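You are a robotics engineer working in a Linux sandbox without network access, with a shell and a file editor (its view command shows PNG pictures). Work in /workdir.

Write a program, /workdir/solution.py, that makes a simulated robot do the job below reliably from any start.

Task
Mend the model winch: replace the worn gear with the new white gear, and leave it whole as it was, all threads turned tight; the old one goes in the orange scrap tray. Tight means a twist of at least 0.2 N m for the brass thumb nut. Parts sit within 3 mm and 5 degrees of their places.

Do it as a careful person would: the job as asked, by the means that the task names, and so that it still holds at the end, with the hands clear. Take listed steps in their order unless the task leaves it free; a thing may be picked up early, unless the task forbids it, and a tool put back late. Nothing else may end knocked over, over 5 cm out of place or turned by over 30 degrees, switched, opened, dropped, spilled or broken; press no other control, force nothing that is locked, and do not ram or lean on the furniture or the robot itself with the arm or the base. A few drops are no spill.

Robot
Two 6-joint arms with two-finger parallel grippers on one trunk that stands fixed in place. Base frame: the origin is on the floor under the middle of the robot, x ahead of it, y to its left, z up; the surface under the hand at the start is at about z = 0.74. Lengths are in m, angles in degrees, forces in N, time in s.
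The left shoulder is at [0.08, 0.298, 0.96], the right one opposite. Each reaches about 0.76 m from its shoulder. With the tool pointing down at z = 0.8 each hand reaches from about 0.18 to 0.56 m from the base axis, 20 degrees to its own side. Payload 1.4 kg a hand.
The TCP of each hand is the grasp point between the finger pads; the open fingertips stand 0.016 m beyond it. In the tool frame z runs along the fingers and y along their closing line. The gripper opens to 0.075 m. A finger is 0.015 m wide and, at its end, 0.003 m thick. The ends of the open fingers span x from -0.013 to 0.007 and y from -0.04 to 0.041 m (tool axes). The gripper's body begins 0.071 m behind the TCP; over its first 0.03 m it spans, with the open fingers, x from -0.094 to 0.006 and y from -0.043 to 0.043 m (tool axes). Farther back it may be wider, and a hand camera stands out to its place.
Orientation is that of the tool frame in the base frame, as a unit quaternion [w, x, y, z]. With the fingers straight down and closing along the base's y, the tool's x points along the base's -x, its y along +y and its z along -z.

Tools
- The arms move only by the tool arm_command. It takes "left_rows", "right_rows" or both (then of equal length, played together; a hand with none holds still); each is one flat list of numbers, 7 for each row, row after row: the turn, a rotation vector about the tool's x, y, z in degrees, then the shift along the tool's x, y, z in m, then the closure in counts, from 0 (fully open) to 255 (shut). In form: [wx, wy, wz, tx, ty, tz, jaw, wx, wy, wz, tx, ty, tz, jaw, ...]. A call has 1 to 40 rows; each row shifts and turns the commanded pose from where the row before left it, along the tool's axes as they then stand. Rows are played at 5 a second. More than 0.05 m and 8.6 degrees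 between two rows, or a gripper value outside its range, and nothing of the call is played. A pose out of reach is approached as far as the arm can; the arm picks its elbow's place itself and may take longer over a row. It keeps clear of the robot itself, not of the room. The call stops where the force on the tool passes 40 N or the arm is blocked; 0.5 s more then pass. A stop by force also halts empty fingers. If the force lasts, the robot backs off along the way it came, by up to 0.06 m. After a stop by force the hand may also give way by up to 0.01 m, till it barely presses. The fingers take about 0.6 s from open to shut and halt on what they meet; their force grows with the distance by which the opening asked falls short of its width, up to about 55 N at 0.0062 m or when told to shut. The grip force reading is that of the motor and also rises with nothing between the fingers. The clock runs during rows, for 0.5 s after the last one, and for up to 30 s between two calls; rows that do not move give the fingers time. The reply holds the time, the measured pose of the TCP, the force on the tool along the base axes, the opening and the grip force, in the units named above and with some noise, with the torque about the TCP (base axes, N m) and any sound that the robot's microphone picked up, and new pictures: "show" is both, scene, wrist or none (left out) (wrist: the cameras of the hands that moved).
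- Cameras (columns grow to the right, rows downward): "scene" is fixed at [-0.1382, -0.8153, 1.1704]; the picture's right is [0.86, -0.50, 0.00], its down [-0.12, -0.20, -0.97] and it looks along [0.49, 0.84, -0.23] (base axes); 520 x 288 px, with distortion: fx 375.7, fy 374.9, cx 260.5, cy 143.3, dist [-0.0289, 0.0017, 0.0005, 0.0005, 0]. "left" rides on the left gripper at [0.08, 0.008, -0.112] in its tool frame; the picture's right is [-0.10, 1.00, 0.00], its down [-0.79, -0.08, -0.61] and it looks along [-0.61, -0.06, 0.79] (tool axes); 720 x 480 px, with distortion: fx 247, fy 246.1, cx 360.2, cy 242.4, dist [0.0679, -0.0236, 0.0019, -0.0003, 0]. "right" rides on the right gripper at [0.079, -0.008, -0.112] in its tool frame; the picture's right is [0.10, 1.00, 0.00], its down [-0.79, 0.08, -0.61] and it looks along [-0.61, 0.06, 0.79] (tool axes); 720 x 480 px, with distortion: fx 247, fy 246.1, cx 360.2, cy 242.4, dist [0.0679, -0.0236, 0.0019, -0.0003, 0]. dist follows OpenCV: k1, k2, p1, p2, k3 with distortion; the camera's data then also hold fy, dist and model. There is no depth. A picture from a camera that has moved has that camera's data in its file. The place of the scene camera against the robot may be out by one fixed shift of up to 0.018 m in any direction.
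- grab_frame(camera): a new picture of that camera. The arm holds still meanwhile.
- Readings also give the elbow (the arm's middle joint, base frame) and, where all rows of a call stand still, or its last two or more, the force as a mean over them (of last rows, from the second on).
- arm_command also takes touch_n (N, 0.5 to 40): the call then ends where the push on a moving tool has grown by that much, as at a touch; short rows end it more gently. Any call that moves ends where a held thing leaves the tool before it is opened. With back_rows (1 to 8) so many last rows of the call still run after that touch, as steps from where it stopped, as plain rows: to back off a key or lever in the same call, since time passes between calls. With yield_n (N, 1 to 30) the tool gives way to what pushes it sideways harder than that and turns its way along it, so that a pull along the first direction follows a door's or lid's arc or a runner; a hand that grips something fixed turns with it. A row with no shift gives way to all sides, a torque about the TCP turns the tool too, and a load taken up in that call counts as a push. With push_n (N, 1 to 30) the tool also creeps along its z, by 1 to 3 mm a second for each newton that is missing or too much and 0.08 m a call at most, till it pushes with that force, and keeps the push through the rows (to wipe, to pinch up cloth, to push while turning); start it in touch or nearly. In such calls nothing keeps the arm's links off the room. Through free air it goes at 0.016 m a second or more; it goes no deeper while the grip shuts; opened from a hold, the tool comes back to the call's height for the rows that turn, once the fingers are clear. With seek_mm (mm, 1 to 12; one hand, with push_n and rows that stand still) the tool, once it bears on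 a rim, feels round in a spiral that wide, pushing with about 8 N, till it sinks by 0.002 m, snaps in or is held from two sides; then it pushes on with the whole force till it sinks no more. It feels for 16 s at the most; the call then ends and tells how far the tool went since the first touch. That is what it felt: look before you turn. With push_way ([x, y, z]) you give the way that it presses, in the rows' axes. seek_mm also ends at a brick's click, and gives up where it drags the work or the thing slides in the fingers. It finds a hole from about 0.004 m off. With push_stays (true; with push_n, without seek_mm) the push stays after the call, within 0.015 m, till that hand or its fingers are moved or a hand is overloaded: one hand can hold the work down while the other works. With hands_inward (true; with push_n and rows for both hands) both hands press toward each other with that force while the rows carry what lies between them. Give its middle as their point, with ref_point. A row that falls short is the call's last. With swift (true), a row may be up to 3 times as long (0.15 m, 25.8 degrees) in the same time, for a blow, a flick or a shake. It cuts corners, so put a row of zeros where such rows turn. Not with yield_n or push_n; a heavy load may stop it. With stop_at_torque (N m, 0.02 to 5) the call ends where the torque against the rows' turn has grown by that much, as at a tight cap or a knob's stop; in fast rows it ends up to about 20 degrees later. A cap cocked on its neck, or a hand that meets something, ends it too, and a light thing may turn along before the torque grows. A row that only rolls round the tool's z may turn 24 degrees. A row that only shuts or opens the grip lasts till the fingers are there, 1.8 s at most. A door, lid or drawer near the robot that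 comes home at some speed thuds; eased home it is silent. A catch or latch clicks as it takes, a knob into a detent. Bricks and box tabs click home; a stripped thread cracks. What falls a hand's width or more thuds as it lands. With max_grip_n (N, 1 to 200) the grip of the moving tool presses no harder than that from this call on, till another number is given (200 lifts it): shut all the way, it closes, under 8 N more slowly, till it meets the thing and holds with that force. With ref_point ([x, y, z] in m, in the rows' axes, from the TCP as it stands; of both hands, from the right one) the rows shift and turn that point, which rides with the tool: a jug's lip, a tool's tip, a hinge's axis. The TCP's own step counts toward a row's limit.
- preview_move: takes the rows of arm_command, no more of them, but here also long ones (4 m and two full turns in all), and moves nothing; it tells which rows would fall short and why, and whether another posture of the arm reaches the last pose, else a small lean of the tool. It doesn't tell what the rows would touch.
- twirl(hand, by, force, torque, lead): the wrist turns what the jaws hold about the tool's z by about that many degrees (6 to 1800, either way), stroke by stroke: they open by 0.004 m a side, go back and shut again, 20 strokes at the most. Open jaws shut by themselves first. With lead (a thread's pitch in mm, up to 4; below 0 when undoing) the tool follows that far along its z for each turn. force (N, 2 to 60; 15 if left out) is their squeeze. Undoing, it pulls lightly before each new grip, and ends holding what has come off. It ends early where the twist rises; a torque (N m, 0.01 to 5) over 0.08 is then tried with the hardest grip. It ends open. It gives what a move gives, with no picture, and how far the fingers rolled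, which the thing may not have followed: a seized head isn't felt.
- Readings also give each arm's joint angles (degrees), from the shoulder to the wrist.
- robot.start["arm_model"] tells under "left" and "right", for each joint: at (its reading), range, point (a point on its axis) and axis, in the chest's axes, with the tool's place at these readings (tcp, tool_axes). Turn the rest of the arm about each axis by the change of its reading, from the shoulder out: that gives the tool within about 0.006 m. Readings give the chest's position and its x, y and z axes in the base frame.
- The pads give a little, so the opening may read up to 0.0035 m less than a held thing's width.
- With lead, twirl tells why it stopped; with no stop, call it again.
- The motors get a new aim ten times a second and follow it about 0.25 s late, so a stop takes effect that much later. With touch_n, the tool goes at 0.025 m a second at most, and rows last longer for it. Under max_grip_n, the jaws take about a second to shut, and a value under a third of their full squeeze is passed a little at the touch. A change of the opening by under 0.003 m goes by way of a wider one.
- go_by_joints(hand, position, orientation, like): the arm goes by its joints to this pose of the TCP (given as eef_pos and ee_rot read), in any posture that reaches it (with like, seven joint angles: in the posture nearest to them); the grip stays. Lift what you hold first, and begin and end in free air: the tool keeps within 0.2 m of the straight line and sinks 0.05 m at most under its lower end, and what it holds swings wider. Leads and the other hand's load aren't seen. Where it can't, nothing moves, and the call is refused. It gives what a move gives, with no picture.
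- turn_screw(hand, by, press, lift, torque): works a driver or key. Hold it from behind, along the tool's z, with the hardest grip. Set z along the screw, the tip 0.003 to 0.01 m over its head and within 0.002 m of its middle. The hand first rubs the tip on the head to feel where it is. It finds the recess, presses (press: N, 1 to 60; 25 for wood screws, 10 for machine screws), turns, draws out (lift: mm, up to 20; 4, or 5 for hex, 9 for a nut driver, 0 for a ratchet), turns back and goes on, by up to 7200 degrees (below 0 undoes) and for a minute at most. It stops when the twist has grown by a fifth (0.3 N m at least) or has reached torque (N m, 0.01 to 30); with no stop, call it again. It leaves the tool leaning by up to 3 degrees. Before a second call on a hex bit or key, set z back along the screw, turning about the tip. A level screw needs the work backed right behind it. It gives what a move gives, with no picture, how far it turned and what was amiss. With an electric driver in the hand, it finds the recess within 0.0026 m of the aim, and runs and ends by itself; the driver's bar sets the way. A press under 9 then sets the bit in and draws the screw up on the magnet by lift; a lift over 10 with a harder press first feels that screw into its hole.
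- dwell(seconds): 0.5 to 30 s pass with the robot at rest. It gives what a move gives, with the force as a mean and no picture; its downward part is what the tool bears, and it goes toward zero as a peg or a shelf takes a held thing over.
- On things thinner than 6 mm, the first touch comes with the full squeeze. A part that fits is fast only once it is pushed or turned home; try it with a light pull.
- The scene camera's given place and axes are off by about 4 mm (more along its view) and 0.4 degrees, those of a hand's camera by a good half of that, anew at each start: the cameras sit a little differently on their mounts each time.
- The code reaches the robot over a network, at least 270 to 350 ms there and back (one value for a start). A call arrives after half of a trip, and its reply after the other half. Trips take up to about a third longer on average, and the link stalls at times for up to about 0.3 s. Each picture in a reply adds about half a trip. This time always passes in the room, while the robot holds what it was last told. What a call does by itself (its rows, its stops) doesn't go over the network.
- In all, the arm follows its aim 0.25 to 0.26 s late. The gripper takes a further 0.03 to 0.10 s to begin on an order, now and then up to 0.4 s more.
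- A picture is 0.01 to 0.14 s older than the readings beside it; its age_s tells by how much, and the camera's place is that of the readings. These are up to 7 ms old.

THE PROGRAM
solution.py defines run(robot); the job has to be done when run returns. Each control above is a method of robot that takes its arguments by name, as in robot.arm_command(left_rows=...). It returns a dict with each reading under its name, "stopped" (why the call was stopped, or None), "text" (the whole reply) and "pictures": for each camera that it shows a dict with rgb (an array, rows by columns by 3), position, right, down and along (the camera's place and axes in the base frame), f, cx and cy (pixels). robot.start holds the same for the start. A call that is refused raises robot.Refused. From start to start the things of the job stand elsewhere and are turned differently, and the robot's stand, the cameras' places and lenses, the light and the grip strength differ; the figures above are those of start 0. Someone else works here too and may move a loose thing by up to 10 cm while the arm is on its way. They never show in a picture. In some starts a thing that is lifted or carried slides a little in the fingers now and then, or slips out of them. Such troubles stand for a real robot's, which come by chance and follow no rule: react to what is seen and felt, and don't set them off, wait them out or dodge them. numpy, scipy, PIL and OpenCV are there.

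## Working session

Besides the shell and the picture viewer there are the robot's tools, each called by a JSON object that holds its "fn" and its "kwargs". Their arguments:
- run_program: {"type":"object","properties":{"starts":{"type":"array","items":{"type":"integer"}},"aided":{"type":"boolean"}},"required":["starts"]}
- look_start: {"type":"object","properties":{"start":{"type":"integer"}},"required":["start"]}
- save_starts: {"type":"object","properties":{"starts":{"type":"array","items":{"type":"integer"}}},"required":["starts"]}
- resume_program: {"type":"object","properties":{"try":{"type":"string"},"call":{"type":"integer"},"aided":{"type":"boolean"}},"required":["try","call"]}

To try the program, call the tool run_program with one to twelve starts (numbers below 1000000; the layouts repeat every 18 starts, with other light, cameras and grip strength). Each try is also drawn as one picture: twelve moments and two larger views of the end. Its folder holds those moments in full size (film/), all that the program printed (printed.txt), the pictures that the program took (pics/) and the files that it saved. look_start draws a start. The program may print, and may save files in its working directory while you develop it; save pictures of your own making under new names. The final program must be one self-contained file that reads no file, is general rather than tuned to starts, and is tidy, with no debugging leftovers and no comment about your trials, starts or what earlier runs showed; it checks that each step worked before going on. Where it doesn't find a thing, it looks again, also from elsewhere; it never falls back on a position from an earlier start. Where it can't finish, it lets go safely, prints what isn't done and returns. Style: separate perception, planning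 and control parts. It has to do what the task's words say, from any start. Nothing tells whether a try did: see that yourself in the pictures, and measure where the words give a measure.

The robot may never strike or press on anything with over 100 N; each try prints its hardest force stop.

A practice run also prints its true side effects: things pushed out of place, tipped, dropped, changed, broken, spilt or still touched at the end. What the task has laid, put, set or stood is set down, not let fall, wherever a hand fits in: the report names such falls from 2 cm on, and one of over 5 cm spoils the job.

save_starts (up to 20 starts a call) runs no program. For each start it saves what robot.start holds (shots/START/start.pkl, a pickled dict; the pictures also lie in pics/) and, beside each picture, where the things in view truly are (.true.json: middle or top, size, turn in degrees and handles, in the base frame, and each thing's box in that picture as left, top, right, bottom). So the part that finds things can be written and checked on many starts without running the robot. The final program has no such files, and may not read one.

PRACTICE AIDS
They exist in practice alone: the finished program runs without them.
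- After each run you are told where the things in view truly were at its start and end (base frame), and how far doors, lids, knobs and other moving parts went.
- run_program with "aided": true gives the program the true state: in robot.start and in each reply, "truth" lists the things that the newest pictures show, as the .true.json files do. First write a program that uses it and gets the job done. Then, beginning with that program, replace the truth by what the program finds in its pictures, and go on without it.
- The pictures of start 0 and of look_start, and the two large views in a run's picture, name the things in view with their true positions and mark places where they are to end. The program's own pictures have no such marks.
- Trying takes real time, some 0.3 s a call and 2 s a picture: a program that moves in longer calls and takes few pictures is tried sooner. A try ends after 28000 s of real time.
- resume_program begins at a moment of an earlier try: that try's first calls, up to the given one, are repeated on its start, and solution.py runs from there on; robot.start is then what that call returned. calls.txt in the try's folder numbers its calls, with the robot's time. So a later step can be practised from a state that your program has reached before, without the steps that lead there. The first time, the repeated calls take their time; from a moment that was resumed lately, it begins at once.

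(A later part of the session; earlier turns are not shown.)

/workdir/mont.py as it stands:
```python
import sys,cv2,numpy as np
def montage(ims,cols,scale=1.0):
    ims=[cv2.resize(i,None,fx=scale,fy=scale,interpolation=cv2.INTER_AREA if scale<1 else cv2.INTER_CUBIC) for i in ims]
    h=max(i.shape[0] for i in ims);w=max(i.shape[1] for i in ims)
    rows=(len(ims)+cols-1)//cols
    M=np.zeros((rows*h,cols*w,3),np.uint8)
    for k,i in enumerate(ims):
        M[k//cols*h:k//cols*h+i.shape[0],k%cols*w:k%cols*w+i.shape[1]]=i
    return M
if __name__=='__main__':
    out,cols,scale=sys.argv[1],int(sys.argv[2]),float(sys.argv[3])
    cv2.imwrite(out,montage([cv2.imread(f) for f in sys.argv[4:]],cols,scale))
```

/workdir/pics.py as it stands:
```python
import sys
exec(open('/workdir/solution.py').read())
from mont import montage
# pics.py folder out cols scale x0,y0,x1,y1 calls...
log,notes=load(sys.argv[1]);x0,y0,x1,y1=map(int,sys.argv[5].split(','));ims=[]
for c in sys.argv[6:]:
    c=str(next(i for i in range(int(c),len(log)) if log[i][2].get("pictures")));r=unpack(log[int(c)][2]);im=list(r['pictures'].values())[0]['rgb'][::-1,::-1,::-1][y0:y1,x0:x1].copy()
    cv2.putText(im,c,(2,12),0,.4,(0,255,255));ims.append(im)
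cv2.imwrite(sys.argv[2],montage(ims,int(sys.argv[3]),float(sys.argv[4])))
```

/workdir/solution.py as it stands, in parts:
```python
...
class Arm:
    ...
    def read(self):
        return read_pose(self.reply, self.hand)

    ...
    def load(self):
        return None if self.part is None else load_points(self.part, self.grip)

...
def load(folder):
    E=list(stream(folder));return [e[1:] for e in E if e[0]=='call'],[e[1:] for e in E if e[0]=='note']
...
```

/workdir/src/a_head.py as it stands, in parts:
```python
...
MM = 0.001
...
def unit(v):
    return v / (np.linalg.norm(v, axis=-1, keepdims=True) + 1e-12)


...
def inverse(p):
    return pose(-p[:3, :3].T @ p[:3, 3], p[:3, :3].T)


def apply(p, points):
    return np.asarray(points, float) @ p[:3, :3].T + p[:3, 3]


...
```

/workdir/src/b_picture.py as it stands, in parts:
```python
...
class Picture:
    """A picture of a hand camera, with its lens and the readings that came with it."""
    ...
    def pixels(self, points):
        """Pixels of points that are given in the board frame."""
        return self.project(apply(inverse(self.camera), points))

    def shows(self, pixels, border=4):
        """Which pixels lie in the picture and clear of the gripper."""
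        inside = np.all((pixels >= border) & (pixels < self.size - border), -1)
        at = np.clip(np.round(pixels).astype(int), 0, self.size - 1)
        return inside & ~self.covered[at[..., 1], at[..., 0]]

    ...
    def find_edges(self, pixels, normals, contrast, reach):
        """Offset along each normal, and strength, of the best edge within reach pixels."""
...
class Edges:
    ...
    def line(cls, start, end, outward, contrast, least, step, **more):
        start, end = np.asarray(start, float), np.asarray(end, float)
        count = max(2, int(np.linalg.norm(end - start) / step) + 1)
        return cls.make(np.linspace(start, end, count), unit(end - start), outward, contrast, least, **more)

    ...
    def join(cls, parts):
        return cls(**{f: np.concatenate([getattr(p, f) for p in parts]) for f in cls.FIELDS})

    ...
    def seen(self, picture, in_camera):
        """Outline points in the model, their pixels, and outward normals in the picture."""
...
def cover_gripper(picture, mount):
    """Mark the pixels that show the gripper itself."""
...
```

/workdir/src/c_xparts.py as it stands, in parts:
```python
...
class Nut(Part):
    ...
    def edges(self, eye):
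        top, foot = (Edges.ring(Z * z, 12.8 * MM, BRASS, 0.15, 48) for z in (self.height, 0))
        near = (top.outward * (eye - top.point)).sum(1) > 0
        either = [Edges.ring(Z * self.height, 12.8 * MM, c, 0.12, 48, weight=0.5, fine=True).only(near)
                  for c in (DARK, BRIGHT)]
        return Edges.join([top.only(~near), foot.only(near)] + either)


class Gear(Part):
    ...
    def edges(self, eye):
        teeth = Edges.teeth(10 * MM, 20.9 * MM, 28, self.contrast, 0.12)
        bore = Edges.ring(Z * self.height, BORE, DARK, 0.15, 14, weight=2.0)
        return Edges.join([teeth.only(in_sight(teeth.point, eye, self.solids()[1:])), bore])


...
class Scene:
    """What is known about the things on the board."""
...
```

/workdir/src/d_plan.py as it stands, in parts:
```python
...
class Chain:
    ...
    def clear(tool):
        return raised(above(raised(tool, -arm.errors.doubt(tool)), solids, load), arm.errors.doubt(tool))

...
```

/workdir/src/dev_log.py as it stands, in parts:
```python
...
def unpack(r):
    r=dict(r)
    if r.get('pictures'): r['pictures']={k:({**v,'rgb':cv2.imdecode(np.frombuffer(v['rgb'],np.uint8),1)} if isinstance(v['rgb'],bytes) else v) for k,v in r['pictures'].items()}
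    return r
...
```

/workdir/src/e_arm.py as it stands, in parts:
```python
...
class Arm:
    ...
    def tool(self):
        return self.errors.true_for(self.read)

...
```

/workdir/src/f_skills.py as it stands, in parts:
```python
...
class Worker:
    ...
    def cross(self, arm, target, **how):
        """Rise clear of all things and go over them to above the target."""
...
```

{"fn": "run_program", "kwargs": {"starts": [0,4,13], "aided": true}}

```text
start 0: the program ran to its end; ended at 691 s after 397 calls; force stops 0; side effects: wn gear is still touched; picture: runs/014_start0/film.png
truly, at the start (base frame, m): white gear middle [0.557, 0.08, 0.765], turned 84.0 degrees; winch drum middle [0.48, 0.118, 0.798], turned -90.0 degrees; bearing bar middle [0.48, 0.135, 0.823], turned -90.0 degrees; brass thumb nut middle [0.48, 0.197, 0.834], turned -90.0 degrees; brass thumb nut middle [0.48, 0.073, 0.834], turned -90.0 degrees; worn gear middle [0.48, 0.151, 0.789], turned -90.0 degrees; orange scrap tray top [0.435, -0.034, 0.757], turned -39.0 degrees; winch repair board middle [0.44, 0.135, 0.75], turned -90.0 degrees; winch housing middle [0.48, 0.135, 0.796], turned -90.0 degrees; orange scrap tray middle [0.435, -0.034, 0.763], turned -39.0 degrees; folded club t-shirt middle [0.44, -0.263, 0.771], turned -89.0 degrees; folded club t-shirt middle [0.448, -0.258, 0.75], turned -91.0 degrees; winch leaflet middle [0.744, 0.353, 0.873], turned -89.0 degrees
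truly, at the end (base frame, m): white gear middle [0.488, 0.141, 0.837], turned 28.0 degrees; winch drum middle [0.359, 0.269, 0.774], turned 20.0 degrees; bearing bar middle [0.368, 0.134, 0.764], turned -90.0 degrees; brass thumb nut middle [0.423, 0.264, 0.76], turned -120.0 degrees; brass thumb nut middle [0.353, 0.023, 0.76], turned -90.0 degrees; worn gear middle [0.438, -0.033, 0.769], turned -80.0 degrees; orange scrap tray top [0.435, -0.034, 0.757], turned -39.0 degrees; winch housing middle [0.48, 0.134, 0.796], turned -90.0 degrees; winch repair board middle [0.44, 0.135, 0.75], turned -90.0 degrees; orange scrap tray middle [0.435, -0.034, 0.763], turned -39.0 degrees; winch leaflet middle [0.744, 0.353, 0.873], turned -89.0 degrees; teal club t-shirt middle [0.754, -0.057, 0.775], its own corners (two of the hem, then the upper outer ends) [[0.78, -0.1, 0.741], [0.743, -0.06, 0.741], [0.779, 0.053, 0.741], [0.788, -0.027, 0.741]], the middle of its top edge [0.773, -0.033, 0.806], 16% lying open; folded club t-shirt middle [0.44, -0.263, 0.771], turned -89.0 degrees; folded club t-shirt middle [0.448, -0.258, 0.75], turned -91.0 degrees
truly, parts that move: brown carton back bottom flap turns from 90 (shut) to 0 (open) degrees: 0 at the start, 0 to 0 on the way, 0 at the end; brown carton back wall turns from 90 (shut) to 0 (open) degrees: 178 at the start, 178 to 178 on the way, 178 at the end
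TROUBLE 397 the left hand does not get to its place
Stopped: the left hand does not get to its place. Not done: fit the white gear; fit the drum; fit the bearing bar; screw the first thumb nut tight; screw the second thumb nut tight
calls 397 robot time 690.3 real 986 cpu 23

start 4: the program ran to its end; ended at 18 s after 4 calls; force stops 0; side effects: none; picture: runs/014_start4/film.png
truly, at the start (base frame, m): white gear middle [0.443, 0.06, 0.765], turned -81.0 degrees; winch drum middle [0.53, 0.119, 0.798], turned -90.0 degrees; bearing bar middle [0.53, 0.135, 0.823], turned -90.0 degrees; brass thumb nut middle [0.53, 0.197, 0.834], turned -90.0 degrees; brass thumb nut middle [0.53, 0.073, 0.834], turned -90.0 degrees; worn gear middle [0.53, 0.152, 0.789], turned -90.0 degrees; orange scrap tray top [0.545, -0.065, 0.757], turned -90.0 degrees; winch repair board middle [0.49, 0.135, 0.75], turned -90.0 degrees; winch housing middle [0.53, 0.135, 0.796], turned -90.0 degrees; folded club t-shirt middle [0.49, -0.263, 0.771], turned -89.0 degrees; orange scrap tray middle [0.545, -0.065, 0.763], turned -90.0 degrees; folded club t-shirt middle [0.498, -0.258, 0.75], turned -91.0 degrees
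truly, at the end (base frame, m): white gear middle [0.443, 0.06, 0.765], turned -81.0 degrees; winch drum middle [0.53, 0.119, 0.798], turned -90.0 degrees; bearing bar middle [0.53, 0.135, 0.823], turned -90.0 degrees; brass thumb nut middle [0.53, 0.197, 0.834], turned -90.0 degrees; brass thumb nut middle [0.53, 0.073, 0.834], turned -90.0 degrees; worn gear middle [0.53, 0.152, 0.789], turned -90.0 degrees; orange scrap tray top [0.545, -0.065, 0.757], turned -90.0 degrees; winch housing middle [0.53, 0.135, 0.796], turned -90.0 degrees; winch repair board middle [0.49, 0.135, 0.75], turned -90.0 degrees; winch leaflet middle [0.77, 0.312, 0.873], turned -96.0 degrees; orange scrap tray middle [0.545, -0.065, 0.763], turned -90.0 degrees; teal club t-shirt middle [0.804, -0.056, 0.775], its own corners (two of the hem, then the upper outer ends) [[0.83, -0.099, 0.741], [0.793, -0.06, 0.741], [0.829, 0.054, 0.741], [0.838, -0.027, 0.741]], the middle of its top edge [0.823, -0.033, 0.806], 16% lying open; folded club t-shirt middle [0.49, -0.263, 0.771], turned -89.0 degrees; folded club t-shirt middle [0.498, -0.258, 0.75], turned -91.0 degrees
TROUBLE 4 the left arm was stopped on its way
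Stopped: the left arm was stopped on its way. Not done: take off the first thumb nut; take off the second thumb nut; lift off the bearing bar; lift off the drum; put the worn gear in the tray; fit the white gear; fit the drum; fit the bearing bar; screw the first thumb nut tight; screw the second thumb nut tight
calls 4 robot time 17.6 real 21 cpu 4

start 13: the program ran to its end; ended at 221 s after 103 calls; force stops 0; side effects: wn nut0 is still touched; wn case is still touched; picture: runs/014_start13/film.png
truly, at the start (base frame, m): white gear middle [0.302, -0.021, 0.765], turned -62.0 degrees; winch drum middle [0.43, -0.032, 0.798], turned -90.0 degrees; bearing bar middle [0.43, -0.015, 0.823], turned -90.0 degrees; brass thumb nut middle [0.43, 0.047, 0.834], turned -90.0 degrees; brass thumb nut middle [0.43, -0.077, 0.834], turned -90.0 degrees; worn gear middle [0.43, 0.001, 0.789], turned -90.0 degrees; orange scrap tray top [0.288, -0.178, 0.757], turned 66.0 degrees; orange scrap tray middle [0.288, -0.178, 0.763], turned 66.0 degrees; winch housing middle [0.43, -0.015, 0.796], turned -90.0 degrees; winch repair board middle [0.39, -0.015, 0.75], turned -90.0 degrees; folded club t-shirt middle [0.39, -0.413, 0.771], turned -89.0 degrees; folded club t-shirt middle [0.398, -0.408, 0.75], turned -91.0 degrees; teal club t-shirt middle [0.704, -0.207, 0.775], its own corners (two of the hem, then the upper outer ends) [[0.73, -0.25, 0.741], [0.693, -0.21, 0.741], [0.729, -0.097, 0.741], [0.738, -0.177, 0.741]], the middle of its top edge [0.723, -0.183, 0.806], 16% lying open
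truly, at the end (base frame, m): white gear middle [0.302, -0.021, 0.765], turned -62.0 degrees; winch drum middle [0.43, -0.032, 0.798], turned -90.0 degrees; bearing bar middle [0.43, -0.015, 0.823], turned -90.0 degrees; brass thumb nut middle [0.396, 0.114, 0.767], turned 134.0 degrees; brass thumb nut middle [0.43, -0.077, 0.834], turned -90.0 degrees; worn gear middle [0.43, 0.001, 0.789], turned -90.0 degrees; orange scrap tray top [0.288, -0.178, 0.757], turned 66.0 degrees; winch repair board middle [0.39, -0.015, 0.75], turned -90.0 degrees; winch housing middle [0.43, -0.015, 0.796], turned -90.0 degrees; folded club t-shirt middle [0.39, -0.413, 0.771], turned -89.0 degrees; orange scrap tray middle [0.288, -0.178, 0.763], turned 66.0 degrees; folded club t-shirt middle [0.398, -0.408, 0.75], turned -91.0 degrees; winch leaflet middle [0.726, 0.13, 0.873], turned -95.0 degrees; teal club t-shirt middle [0.704, -0.207, 0.775], its own corners (two of the hem, then the upper outer ends) [[0.73, -0.25, 0.741], [0.693, -0.21, 0.741], [0.729, -0.097, 0.741], [0.738, -0.177, 0.741]], the middle of its top edge [0.723, -0.183, 0.806], 16% lying open
TROUBLE 103 the first thumb nut does not get down
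Stopped: the first thumb nut does not get down. Not done: take off the first thumb nut; take off the second thumb nut; lift off the bearing bar; lift off the drum; put the worn gear in the tray; fit the white gear; fit the drum; fit the bearing bar; screw the first thumb nut tight; screw the second thumb nut tight
calls 103 robot time 220.3 real 330 cpu 7
```

```bash
cd /workdir && cat runs/014_start4/trace.txt | cut -c1-330; echo; tail -25 runs/014_start13/trace.txt | cut -c1-200; echo; head -42 runs/014_start0/trace.txt | cut -c1-170
```

```text
0 0s find white gear
0 0s  travel left (-92.4 -71.4 97.0) y-30 t15
2 9s   look l (-95.1 -72.1 109.1) y-30 t15 gap 74.9 F[-0.7, 0.6, -0.4] M0.02 fit 170/188  jump 2.6mm 1.4d
2 9s  = measure False white gear ? 72/73
2 9s  = measure True white  (-87.5 -75.3 0.0) y8.4 t0.0 true(-87 -75 0 y-81 t0) 63/63
2 9s find scrap tray
2 9s  travel left (-31.1 -163.1 96.9) y-35 t30
3 12s   look l (-37.3 -162.6 99.4) y-35 t29 gap 74.9 F[-0.6, 0.9, 0.2] M-0.06 fit 67/73  jump 3.8mm 0.7d
3 12s  = measure False scrap tray ? 16/22
3 12s  = measure True scrap  (13.2 -202.5 -0.2) y90.2 t0.0 true(15 -200 0 y-90 t0) 31/64
3 12s __init__ first thumb nut 1
3 12s  travel left (1.8 64.7 94.2) y-125 t8
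4 18s   REPLY l (1.0 60.7 132.9) y-122 t7 gap 45.3 F[-2.7, 0.6, -1.3] M0.01 left hand out of reach, approached as far as the arm can: row 17 (row 17: joint 4 at its end (1 is at the shoulder); short by 0.005 m and 3.0 degrees)
4 18s   TROUBLE the left arm was stopped on its way

72 178s look l (-0.2 63.2 100.3) y-150 t0 gap 44.7 F[1.4, -0.3, 1.3] M0.02 fit 129/165  jump 0.3mm 0.0d
72 178s = measure True first  (-0.6 62.1 79.2) y0.1 t0.0 true(0 62 80 y146 t0) 54/92
72 178s = align [0.75 1.62 0.2 ] of [1.4  1.68 2.8 ]
73 181s take first thumb nut
73 181s  travel left (-3.4 63.7 99.4) y-30 t8
74 185s   look l (-6.3 61.5 131.1) y-31 t9 gap 44.7 F[-0.9, 0.6, -0.3] M0.01 fit 199/212  jump 1.7mm 0.4d
77 188s  look l (-3.4 64.1 115.5) y-30 t8 gap 44.7 F[0.3, -1.0, -0.7] M-0.02 fit 190/206  jump 1.0mm 0.1d
77 188s  = measure True first  (-0.2 62.1 80.1) y0.1 t0.0 true(0 62 80 y146 t0) 51/92
77 188s  = align [0.59 1.23 0.27] of [2.  2.5 3. ]
83 195s  look l (-1.4 65.3 100.1) y-30 t8 gap 44.7 F[3.6, -1.5, 0.0] M-0.03 fit 179/195  jump 2.3mm 0.2d
83 195s  = measure True first  (-0.1 62.1 80.0) y-0.1 t0.0 true(0 62 80 y146 t0) 52/92
88 200s  look l (-2.8 64.5 100.1) y-30 t8 gap 44.7 F[0.6, 0.0, -0.7] M-0.03 fit 178/194  jump 0.6mm 0.1d
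88 200s  = measure True first  (-0.1 62.1 80.1) y-0.1 t0.0 true(0 62 80 y146 t0) 49/92
88 200s  = align [0.78 0.1  0.2 ] of [1.  1.2 2. ]
90 202s  look l (-2.4 63.7 102.5) y-30 t8 gap 24.8 F[-0.4, 0.7, -0.1] M0.02 fit 188/198  jump 0.6mm 0.1d first  (0.6 61.8 79.9) y-0.1 t0.1 true(-1 62 81 y144 t0) 30/57
93 206s  look l (-2.7 63.6 118.5) y-30 t8 gap 24.8 F[-3.2, 3.1, -2.0] M0.02 fit 197/208  jump 0.9mm 0.1d first  (0.2 61.6 95.6) y-0.1 t0.4 true(-1 62 97 y144 t0) 32/58
93 206s set_down first thumb nut
93 206s  travel left (-37.7 131.6 22.8) y-40 t8
95 210s   look l (-39.8 131.9 110.3) y-40 t7 gap 24.8 F[-1.4, 0.5, 0.1] M0.00 fit 188/213  jump 1.5mm 0.2d first  (-37.1 129.5 87.4) y-9.9 t0.8 true(-38 129 89 y134 t1) 32/57
98 213s  look l (-37.1 131.0 47.0) y-40 t8 gap 24.8 F[-0.5, 0.1, -0.4] M0.02 fit 104/155  jump 0.9mm 0.2d first  (-34.2 128.3 23.9) y-10.3 t0.2 true(-35 130 26 y134 t0) 32/58
98 213s  = align [1.05 0.07 0.32] of [2.  2.5 3. ]
98 213s  lower (-37.9 131.8 23.1)
103 220s   look l (-36.4 130.5 27.8) y-40 t9 gap 24.8 F[-3.0, 2.1, 7.6] M-0.13 fit 98/142  jump 0.7mm 0.1d first  (-33.2 127.5 4.7) y-10.4 t0.6 true(-34 129 7 y134 t1) 33/58
103 220s  = lower False l (-36.4 130.5 27.8) y-40 t9 gap 24.8 F[-3.0, 2.1, 7.6] M-0.13
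103 220s  TROUBLE the first thumb nut does not get down

0 0s find white gear
0 0s  travel right (-163.9 -290.5 96.0) y28 t0
2 7s   look r (-156.5 -296.2 100.5) y28 t2 gap 75.0 F[1.0, 1.2, -0.5] M0.01 fit 57/78  jump 9.7mm 2.4d
2 7s  = measure False white gear ? 0/0
2 7s  travel left (-60.9 0.4 106.9) y-22 t0
4 16s   look l (-66.6 -2.5 120.9) y-22 t1 gap 75.1 F[-0.8, 0.2, -0.6] M0.00 fit 197/232  jump 8.3mm 0.4d
4 16s  = measure False white gear ? 61/64
4 16s  = measure False white gear ? 10/45
4 16s  travel left (-181.8 -28.4 96.0) y-37 t0
5 19s   look l (-181.7 -24.6 92.4) y-36 t0 gap 75.1 F[0.0, 0.0, -0.4] M-0.02 fit 160/188  jump 2.9mm 0.5d
5 19s  = measure False white gear ? 61/65
5 19s  travel left (-61.0 170.0 96.0) y2 t0
7 23s   look l (-55.5 172.6 95.8) y2 t1 gap 75.1 F[-0.9, 0.0, -0.2] M0.03 fit 145/173  jump 4.4mm 0.4d
7 23s  = measure False white gear ? 43/49
7 23s  = measure False white gear ? 43/49
7 23s  = measure False white gear ? 43/49
7 23s  travel left (101.2 221.9 96.9) y7 t30
8 26s   look l (99.3 221.3 97.2) y7 t30 gap 75.1 F[-0.5, -0.4, 0.3] M0.03 fit 20/34 UNLOCATED jump 0.0mm 0.0d
8 26s  = measure False white gear ? 20/34
8 26s  travel left (98.2 115.8 96.9) y-5 t30
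9 29s   look l (96.5 113.8 96.7) y-5 t30 gap 75.1 F[4.2, 0.5, 0.1] M0.03 fit 46/68  jump 4.8mm 1.0d
9 29s  = measure False white gear ? 17/18
9 29s  travel left (54.9 110.5 109.6) y-6 t15
10 32s   look l (58.3 113.6 115.3) y-6 t15 gap 75.1 F[2.5, 0.1, 0.8] M-0.02 fit 117/133  jump 1.9mm 0.3d
10 32s  = measure False white gear ? 53/57
10 32s  = measure False white gear ? 53/57
10 32s  travel left (65.8 -49.5 102.7) y-23 t30
11 35s   look l (61.7 -52.7 110.3) y-23 t29 gap 75.1 F[-1.7, -0.3, -1.0] M0.00 fit 54/62  jump 4.7mm 0.8d
11 35s  = measure False white gear ? 0/0
11 35s  = measure True white  (77.7 -55.9 0.0) y6.8 t0.0 true(77 -55 0 y84 t0) 51/51
11 35s find scrap tray
11 35s  travel left (-43.9 -166.7 97.0) y-41 t15
13 40s   look l (-42.4 -168.9 97.1) y-40 t15 gap 75.1 F[-0.7, 1.5, 0.3] M-0.01 fit 54/64  jump 3.5mm 0.7d
13 40s  = measure False scrap tray ? 12/12
13 40s  = measure True scrap  (-44.8 -170.5 -0.4) y141.3 t0.0 true(-45 -169 0 y-39 t0) 48/64
13 40s __init__ first thumb nut 1
13 40s  travel left (0.2 62.6 93.5) y-125 t0
14 45s   look l (3.0 60.0 128.3) y-125 t1 gap 45.0 F[2.9, -1.2, 0.0] M0.02 fit 128/158  jump 1.9mm 0.6d
17 48s  look l (0.5 62.6 107.9) y-125 t0 gap 45.0 F[0.0, -0.7, 0.2] M0.00 fit 112/133  jump 0.5mm 0.1d
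17 48s  = measure True first  (-0.4 61.8 73.8) y-0.1 t0.0 true(0 62 74 y-90 t0) 49/92
17 48s  = align [0.37 0.6  0.19] of [2.  2.5 3. ]
17 48s = __init__ left tilt 0 235..465
```

```bash
cd /workdir && awk '/take white/{f=1} f' runs/014_start0/trace.txt | cut -c1-190
```

```text
344 630s take white gear
344 630s  travel left (70.3 -55.4 30.1) y-3 t24
347 635s   look l (70.7 -58.2 101.2) y-4 t24 gap 36.3 F[-1.7, 0.4, -1.5] M0.00 fit 105/109  jump 1.6mm 0.7d
347 635s  = measure True white  (77.7 -54.9 0.0) y6.7 t0.0 true(77 -55 0 y84 t0) 60/60
354 642s  look l (70.0 -53.7 45.7) y-3 t24 gap 36.3 F[0.2, -0.9, 0.7] M-0.01 fit 80/98  jump 1.3mm 0.1d
354 642s  = measure True white  (77.9 -55.1 0.0) y6.7 t0.0 true(77 -55 0 y84 t0) 52/58
354 642s  = align [1.19 1.38 0.22] of [2.  2.5 3. ]
358 646s  look l (70.8 -54.6 29.2) y-3 t24 gap 36.4 F[1.4, -1.1, 1.6] M-0.01 fit 77/95  jump 0.4mm 0.2d
358 646s  = measure True white  (78.2 -56.0 0.1) y5.1 t0.0 true(77 -55 0 y84 t0) 28/37
358 646s  = align [0.94 0.91 0.16] of [1.  1.2 2. ]
360 649s  look l (71.2 -54.6 29.5) y-3 t24 gap 16.4 F[-1.5, -0.2, -0.4] M0.02 fit 57/94  jump 0.2mm 0.1d white  (80.6 -55.9 -1.1) y6.2 t1.1 true(77 -55 1 y84 t0) 35/46
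363 652s  look l (69.2 -53.6 42.1) y-3 t24 gap 16.4 F[-2.9, 1.8, -0.3] M0.01 fit 78/101  jump 1.2mm 0.2d white  (78.5 -54.9 11.5) y6.3 t0.9 true(75 -54 13 y84 t0) 19/43
363 652s thread white gear
363 652s  travel left (-4.8 24.5 54.8) y-60 t23
366 659s   look l (-5.8 24.6 131.0) y-60 t23 gap 16.4 F[0.2, -0.6, -0.6] M0.01 fit 191/206  jump 2.2mm 0.4d white  (-2.0 16.8 100.3) y-49.9 t0.8 true(-2 18 102 y28 t1) 40/46
369 662s  look l (-5.6 25.6 109.9) y-60 t23 gap 16.4 F[-0.2, -0.8, 0.3] M0.02 fit 189/203  jump 1.4mm 0.2d white  (-5.0 24.5 84.8) y-50.5 t0.2 true(-2 19 81 y28 t0) 32/47
372 665s  look l (-0.6 17.8 104.8) y-59 t23 gap 16.4 F[0.2, 0.5, -0.4] M0.01 fit 179/193  jump 1.1mm 0.3d white  (-0.8 18.3 81.1) y-50.2 t0.4 true(3 11 76 y28 t0) 32/46
372 665s  = align [1.77 2.12 0.42] of [2.  2.5 3. ]
379 672s  look l (1.9 14.0 101.6) y-60 t23 gap 16.4 F[-0.2, -0.1, 9.3] M0.01 fit 177/191  jump 1.6mm 0.3d white  (1.1 16.2 79.4) y-50.8 t0.7 true(6 8 72 y28 t1) 30/48
385 678s  look l (3.1 12.8 101.0) y-60 t24 gap 16.6 F[-2.2, 1.5, 18.9] M0.01 fit 175/187  jump 1.1mm 0.3d white  (2.8 14.3 77.8) y-50.1 t1.6 true(7 7 72 y28 t3) 27/47
391 684s  look l (3.8 12.8 100.9) y-60 t26 gap 16.6 F[-2.5, 0.5, 25.6] M0.01 fit 158/184  jump 4.2mm 0.6d white  (4.8 10.9 75.5) y-51.3 t0.9 true(8 6 72 y28 t2) 30/46
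397 690s  look l (3.7 13.4 101.0) y-60 t28 gap 16.6 F[-0.7, -1.1, 25.4] M-0.01 fit 163/180  jump 5.3mm 1.0d white  (6.5 8.6 74.2) y-51.1 t1.6 true(8 6 72 y28 t1) 30/46
397 690s  TROUBLE the left hand does not get to its place
```

```bash
cd /workdir && python3 pics.py runs/014_start0 v/a.png 2 3 260,160,460,310 360 366 369 372; ls runs/014_start13/film; cp runs/014_start13/film/$(ls runs/014_start13/film | tail -1) v/m1.png
```

```text
00_0s.png
01_16s.png
02_38s.png
03_54s.png
04_66s.png
05_87s.png
06_103s.png
07_127s.png
08_149s.png
09_174s.png
10_208s.png
11_221s.png
```

View /workdir/v/a.png

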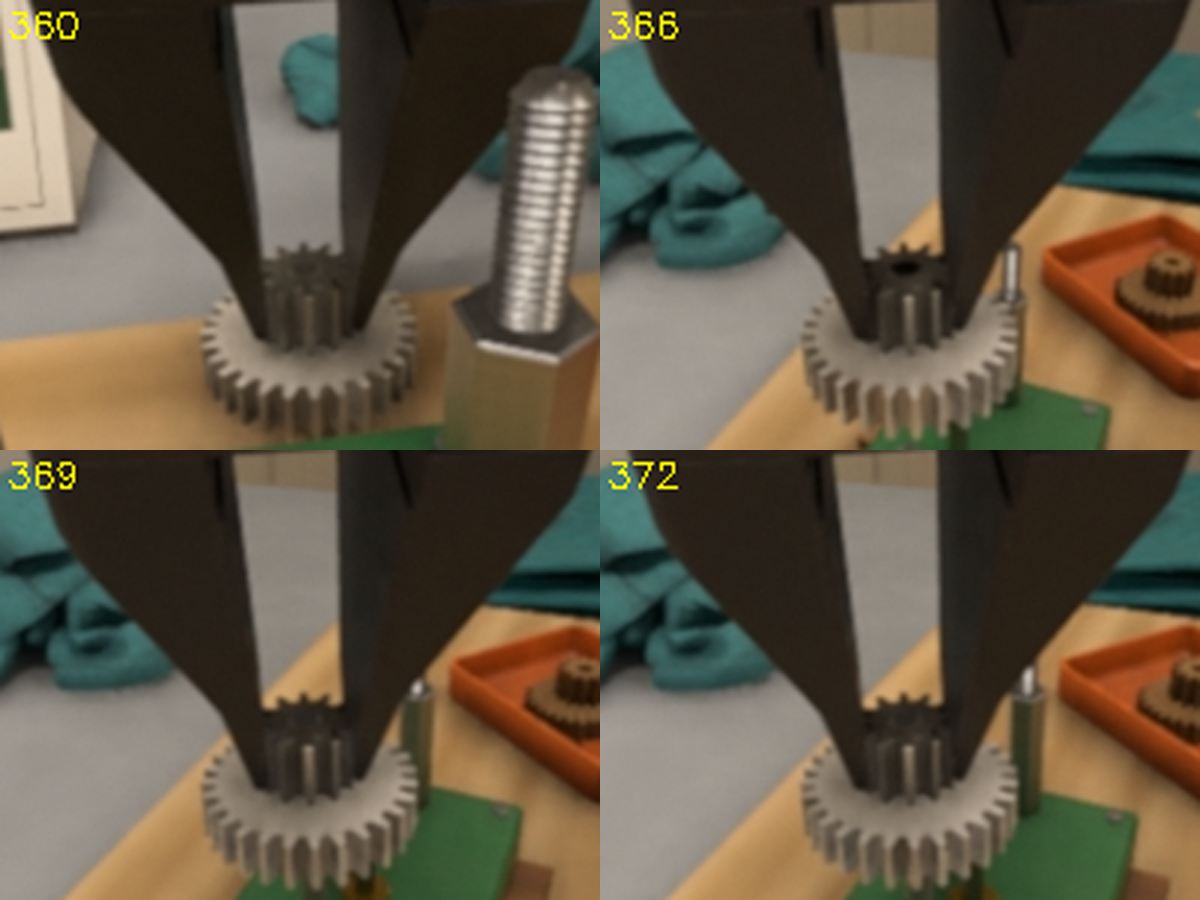

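View /workdir/runs/014_start13/film.png

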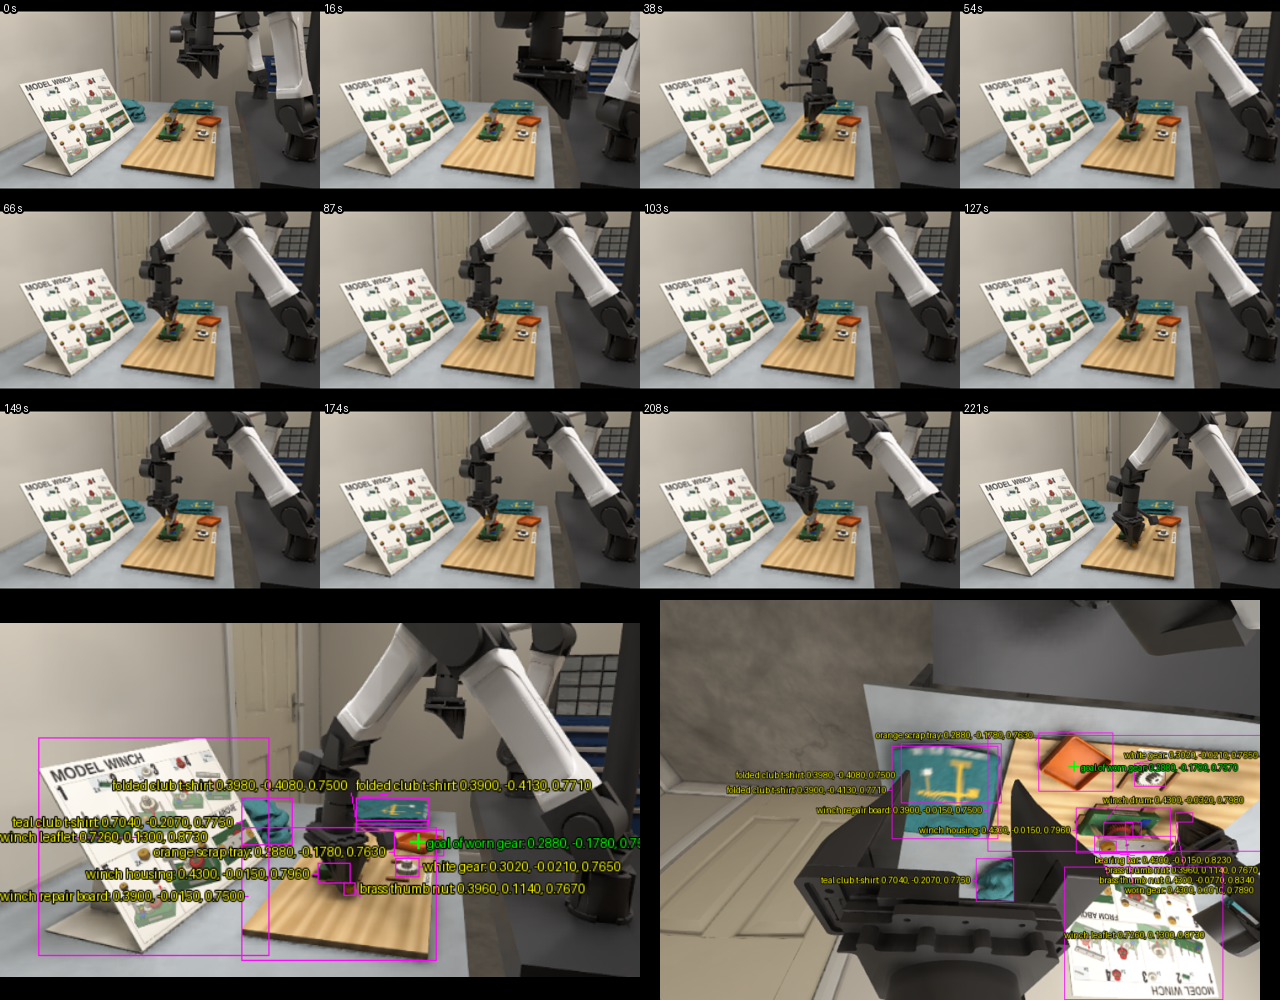

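```bash
cd /workdir && python3 - <<'EOF'
import cv2,numpy as np
a=cv2.imread('runs/014_start13/film/01_16s.png');b=cv2.imread('runs/014_start13/film/11_221s.png');print(a.shape)
h,w=a.shape[:2]
A=a[0:int(h*.65),int(w*.55):w];B=b[int(h*.4):int(h*.9),int(w*.4):int(w*.7)]
f=lambda x,s:cv2.resize((255*(x/255.)**.55).astype(np.uint8),None,fx=s,fy=s,interpolation=cv2.INTER_CUBIC)
A=f(A,600/A.shape[0]);B=f(B,600/B.shape[0]);cv2.imwrite('v/a.png',np.hstack([A[:600],B[:600]]))
EOF
python3 - <<'EOF'
exec(open('/workdir/solution.py').read())
log,notes=load('/workdir/runs/014_start13')
import json
r=log[2][2];print(r['left_eef_pos'],r['left_ee_rot'],r['right_eef_pos'])
EOF
```

```text
(400, 640, 3)
[0.305, -0.0153, 0.8492] [-0.015, 0.439, 0.898, -0.001] [0.2014, -0.4019, 1.0008]
```

View /workdir/v/a.png

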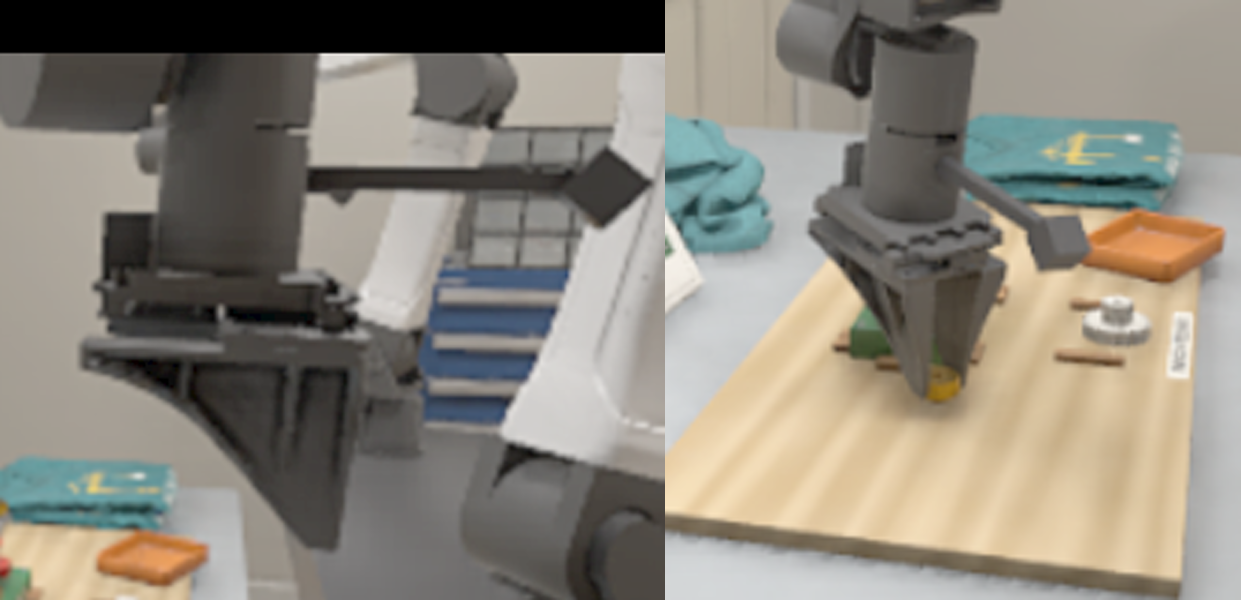

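```bash
cd /workdir && cat > ov.py <<'EOF'
import sys,glob
exec(''.join(open(f).read() for f in sorted(glob.glob('/workdir/src/[a-g]_*.py'))+['/workdir/src/dev_log.py']))
from mont import montage
_L={}
def looks(folder):
    if folder not in _L: _L.clear();_L[folder]=load('/workdir/runs/'+folder)
    return [n for n in _L[folder][1] if n[1]=='look']
def pic(folder,c):
    n=[n for n in looks(folder) if n[0]>=c][0];log=_L[folder][0]
    r=unpack(log[n[0]][2]);p=Picture(r,n[4]);p.mount=n[3];p.tool=n[2];p.camera=n[2]@n[3];cover_gripper(p,n[3]);p.reply=r;p.n=n[0];p.hand=n[4]
    p.scene=Scene();p.scene.housing=n[6];p.part=None;p.grip=n[8]
    for q in p.scene.parts:
        q.place,q.mounted=n[5][q.name]
        if q.name==n[7]: p.part=q
    return p
def view(p,centre,half=15,s=12,plane='top',gain=1.0):
    """rectified view: plane 'top' (level) or 'side' (vertical plane through centre facing the camera)"""
    g=(np.arange(-half*s,half*s)+.5)/s*MM;c=np.array(centre)*MM
    if plane=='top': u,v=-Y,-X
    else:
        d=c-p.camera[:3,3];d[2]=0;d=unit(d);u,v=np.cross(d,Z),-Z
    P=c+g[None,:,None]*u+g[:,None,None]*v;px=p.pixels(P).astype(np.float32)
    im=cv2.remap(p.rgb,px[...,0],px[...,1],cv2.INTER_LANCZOS4);im=np.clip(255*(np.clip(im,0,255)/255*gain)**.75,0,255).astype(np.uint8)[...,::-1].copy()
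    def draw(pts,col=(0,255,0)):
        pts=np.array(pts)*MM;e=p.camera[:3,3];n=np.cross(u,v);t=((c-e)@n)/((pts-e)@n);q=e+(pts-e)*t[:,None]-c
        for a in np.stack([q@u,q@v],1)/MM*s+half*s: cv2.circle(im,(int(a[0]),int(a[1])),1,col,-1)
    cv2.putText(im,str(p.n),(2,12),0,.4,(0,255,255))
    return im,draw
def ring(x,y,z,r,n=24): return [(x+r*np.cos(a),y+r*np.sin(a),z) for a in np.linspace(0,2*np.pi,n,endpoint=False)]
def overlay(p,part,place,half=55,s=5):
    """crop about the part, with the model's edges: green matched, red not"""
    ic=inverse(p.camera)@place;e=part.edges(inverse(ic)[:3,3]);pts,px,nm=e.seen(p,ic);sh=p.shows(px)
    off,st=p.find_edges(px,nm,e.contrast,2);c=p.pixels(apply(place,Z*part.height/2));g=(np.arange(-half*s,half*s)+.5)/s
    mx,my=np.meshgrid(c[0]-g,c[1]-g);im=cv2.remap(p.rgb,mx.astype(np.float32),my.astype(np.float32),cv2.INTER_LANCZOS4)
    im=np.clip(255*(np.clip(im,0,255)/255)**.7,0,255).astype(np.uint8)[...,::-1].copy()
    for q,n,o,t,l,v in zip(px,nm,off,st,e.least,sh):
        if v:
            a=(c-q+half)*s;b=(c-q-o*n+half)*s
            if t>l: cv2.line(im,tuple(a.astype(int).tolist()),tuple(b.astype(int).tolist()),(0,255,255))
            cv2.circle(im,tuple(a.astype(int).tolist()),1,(0,255,0) if t>l and abs(o)<.9 else (0,0,255),-1)
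    cv2.putText(im,str(p.n),(2,12),0,.4,(0,255,255));return im
EOF
python3 - <<'EOF'
exec(open('/workdir/ov.py').read())
ims=[]
p0=pic('014_start0',354);pl=p0.scene.white.place
im,d=view(p0,pl[:3,3]*1e3+[0,0,10],27,11);d(ring(*(pl[:3,3]*1e3+[0,0,10]),22.5,112));d(ring(*(pl[:3,3]*1e3+[0,0,10]),19,112),(0,0,255));ims.append(im)
g=pic('014_start0',366).grip
p=pic('014_start0',369);pl=p.tool@inverse(g)
im,d=view(p,pl[:3,3]*1e3+[0,0,10],27,11);d(ring(*(pl[:3,3]*1e3+[0,0,10]),22.5,112));d(ring(*(pl[:3,3]*1e3+[0,0,10]),19,112),(0,0,255));ims.append(im)
ims.append(overlay(p,p.part,pl,54,5.5));ims.append(overlay(p0,p.part,p0.scene.white.place,54,5.5))
cv2.imwrite('v/a.png',montage(ims,2,1))
EOF
```

```text
Traceback (most recent call last):
  File "<stdin>", line 3, in <module>
  File "<string>", line 10, in pic
  File "<string>", line 146, in __init__
  File "<string>", line 82, in read_pose
KeyError: 'left_ee_rot'
```

View /workdir/v/a.png

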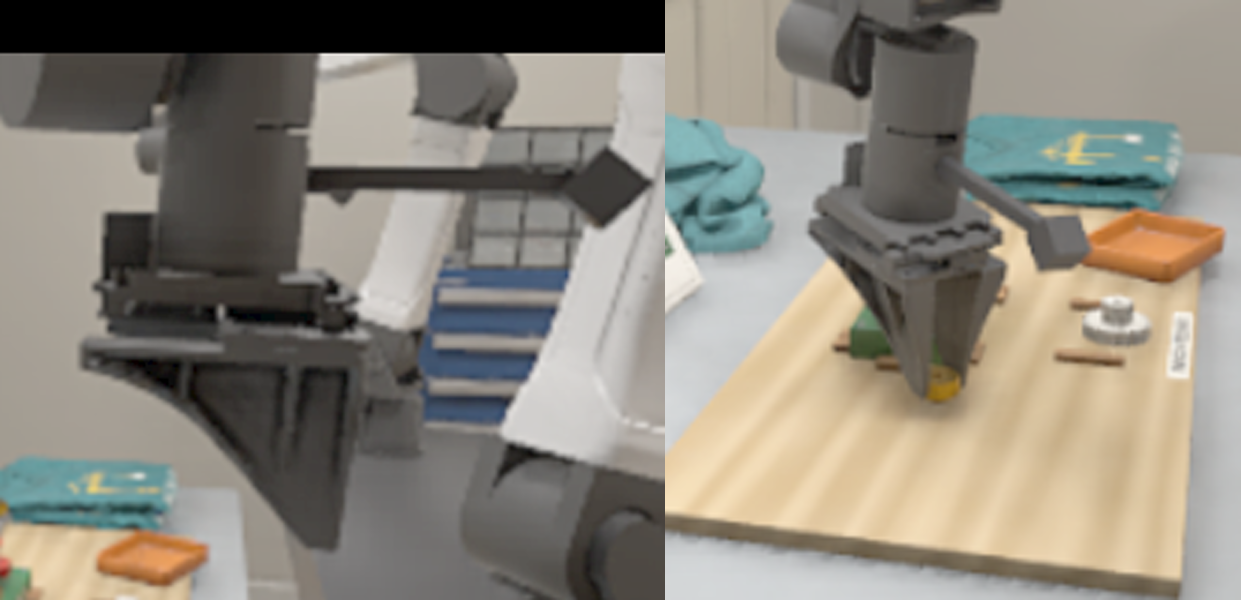

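```bash
cd /workdir && python3 - <<'EOF'
s=open('ov.py').read()
s=s.replace("r=unpack(log[n[0]][2]);p=Picture","r=unpack({**next(log[i][2] for i in range(n[0],-1,-1) if 'left_ee_rot' in log[i][2]),**log[n[0]][2]});p=Picture")
open('ov.py','w').write(s)
EOF
cat > t1.py <<'EOF'
exec(open('/workdir/ov.py').read())
ims=[]
p0=pic('014_start0',354);pl=p0.scene.white.place
im,d=view(p0,pl[:3,3]*1e3+[0,0,10],27,11);d(ring(*(pl[:3,3]*1e3+[0,0,10]),22.5,112));d(ring(*(pl[:3,3]*1e3+[0,0,10]),19,112),(0,0,255));ims.append(im)
g=pic('014_start0',366).grip
p=pic('014_start0',369);pl=p.tool@inverse(g)
im,d=view(p,pl[:3,3]*1e3+[0,0,10],27,11);d(ring(*(pl[:3,3]*1e3+[0,0,10]),22.5,112));d(ring(*(pl[:3,3]*1e3+[0,0,10]),19,112),(0,0,255));ims.append(im)
ims.append(overlay(p,p.part,pl,54,5.5));ims.append(overlay(p0,p.part,p0.scene.white.place,54,5.5))
cv2.imwrite('v/a.png',montage(ims,2,1))
print(_L['014_start0'][0][354][2].keys())
EOF
python3 t1.py
```

```text
dict_keys(['stopped', 'text', 'taken', 'truth', 'pictures'])
```

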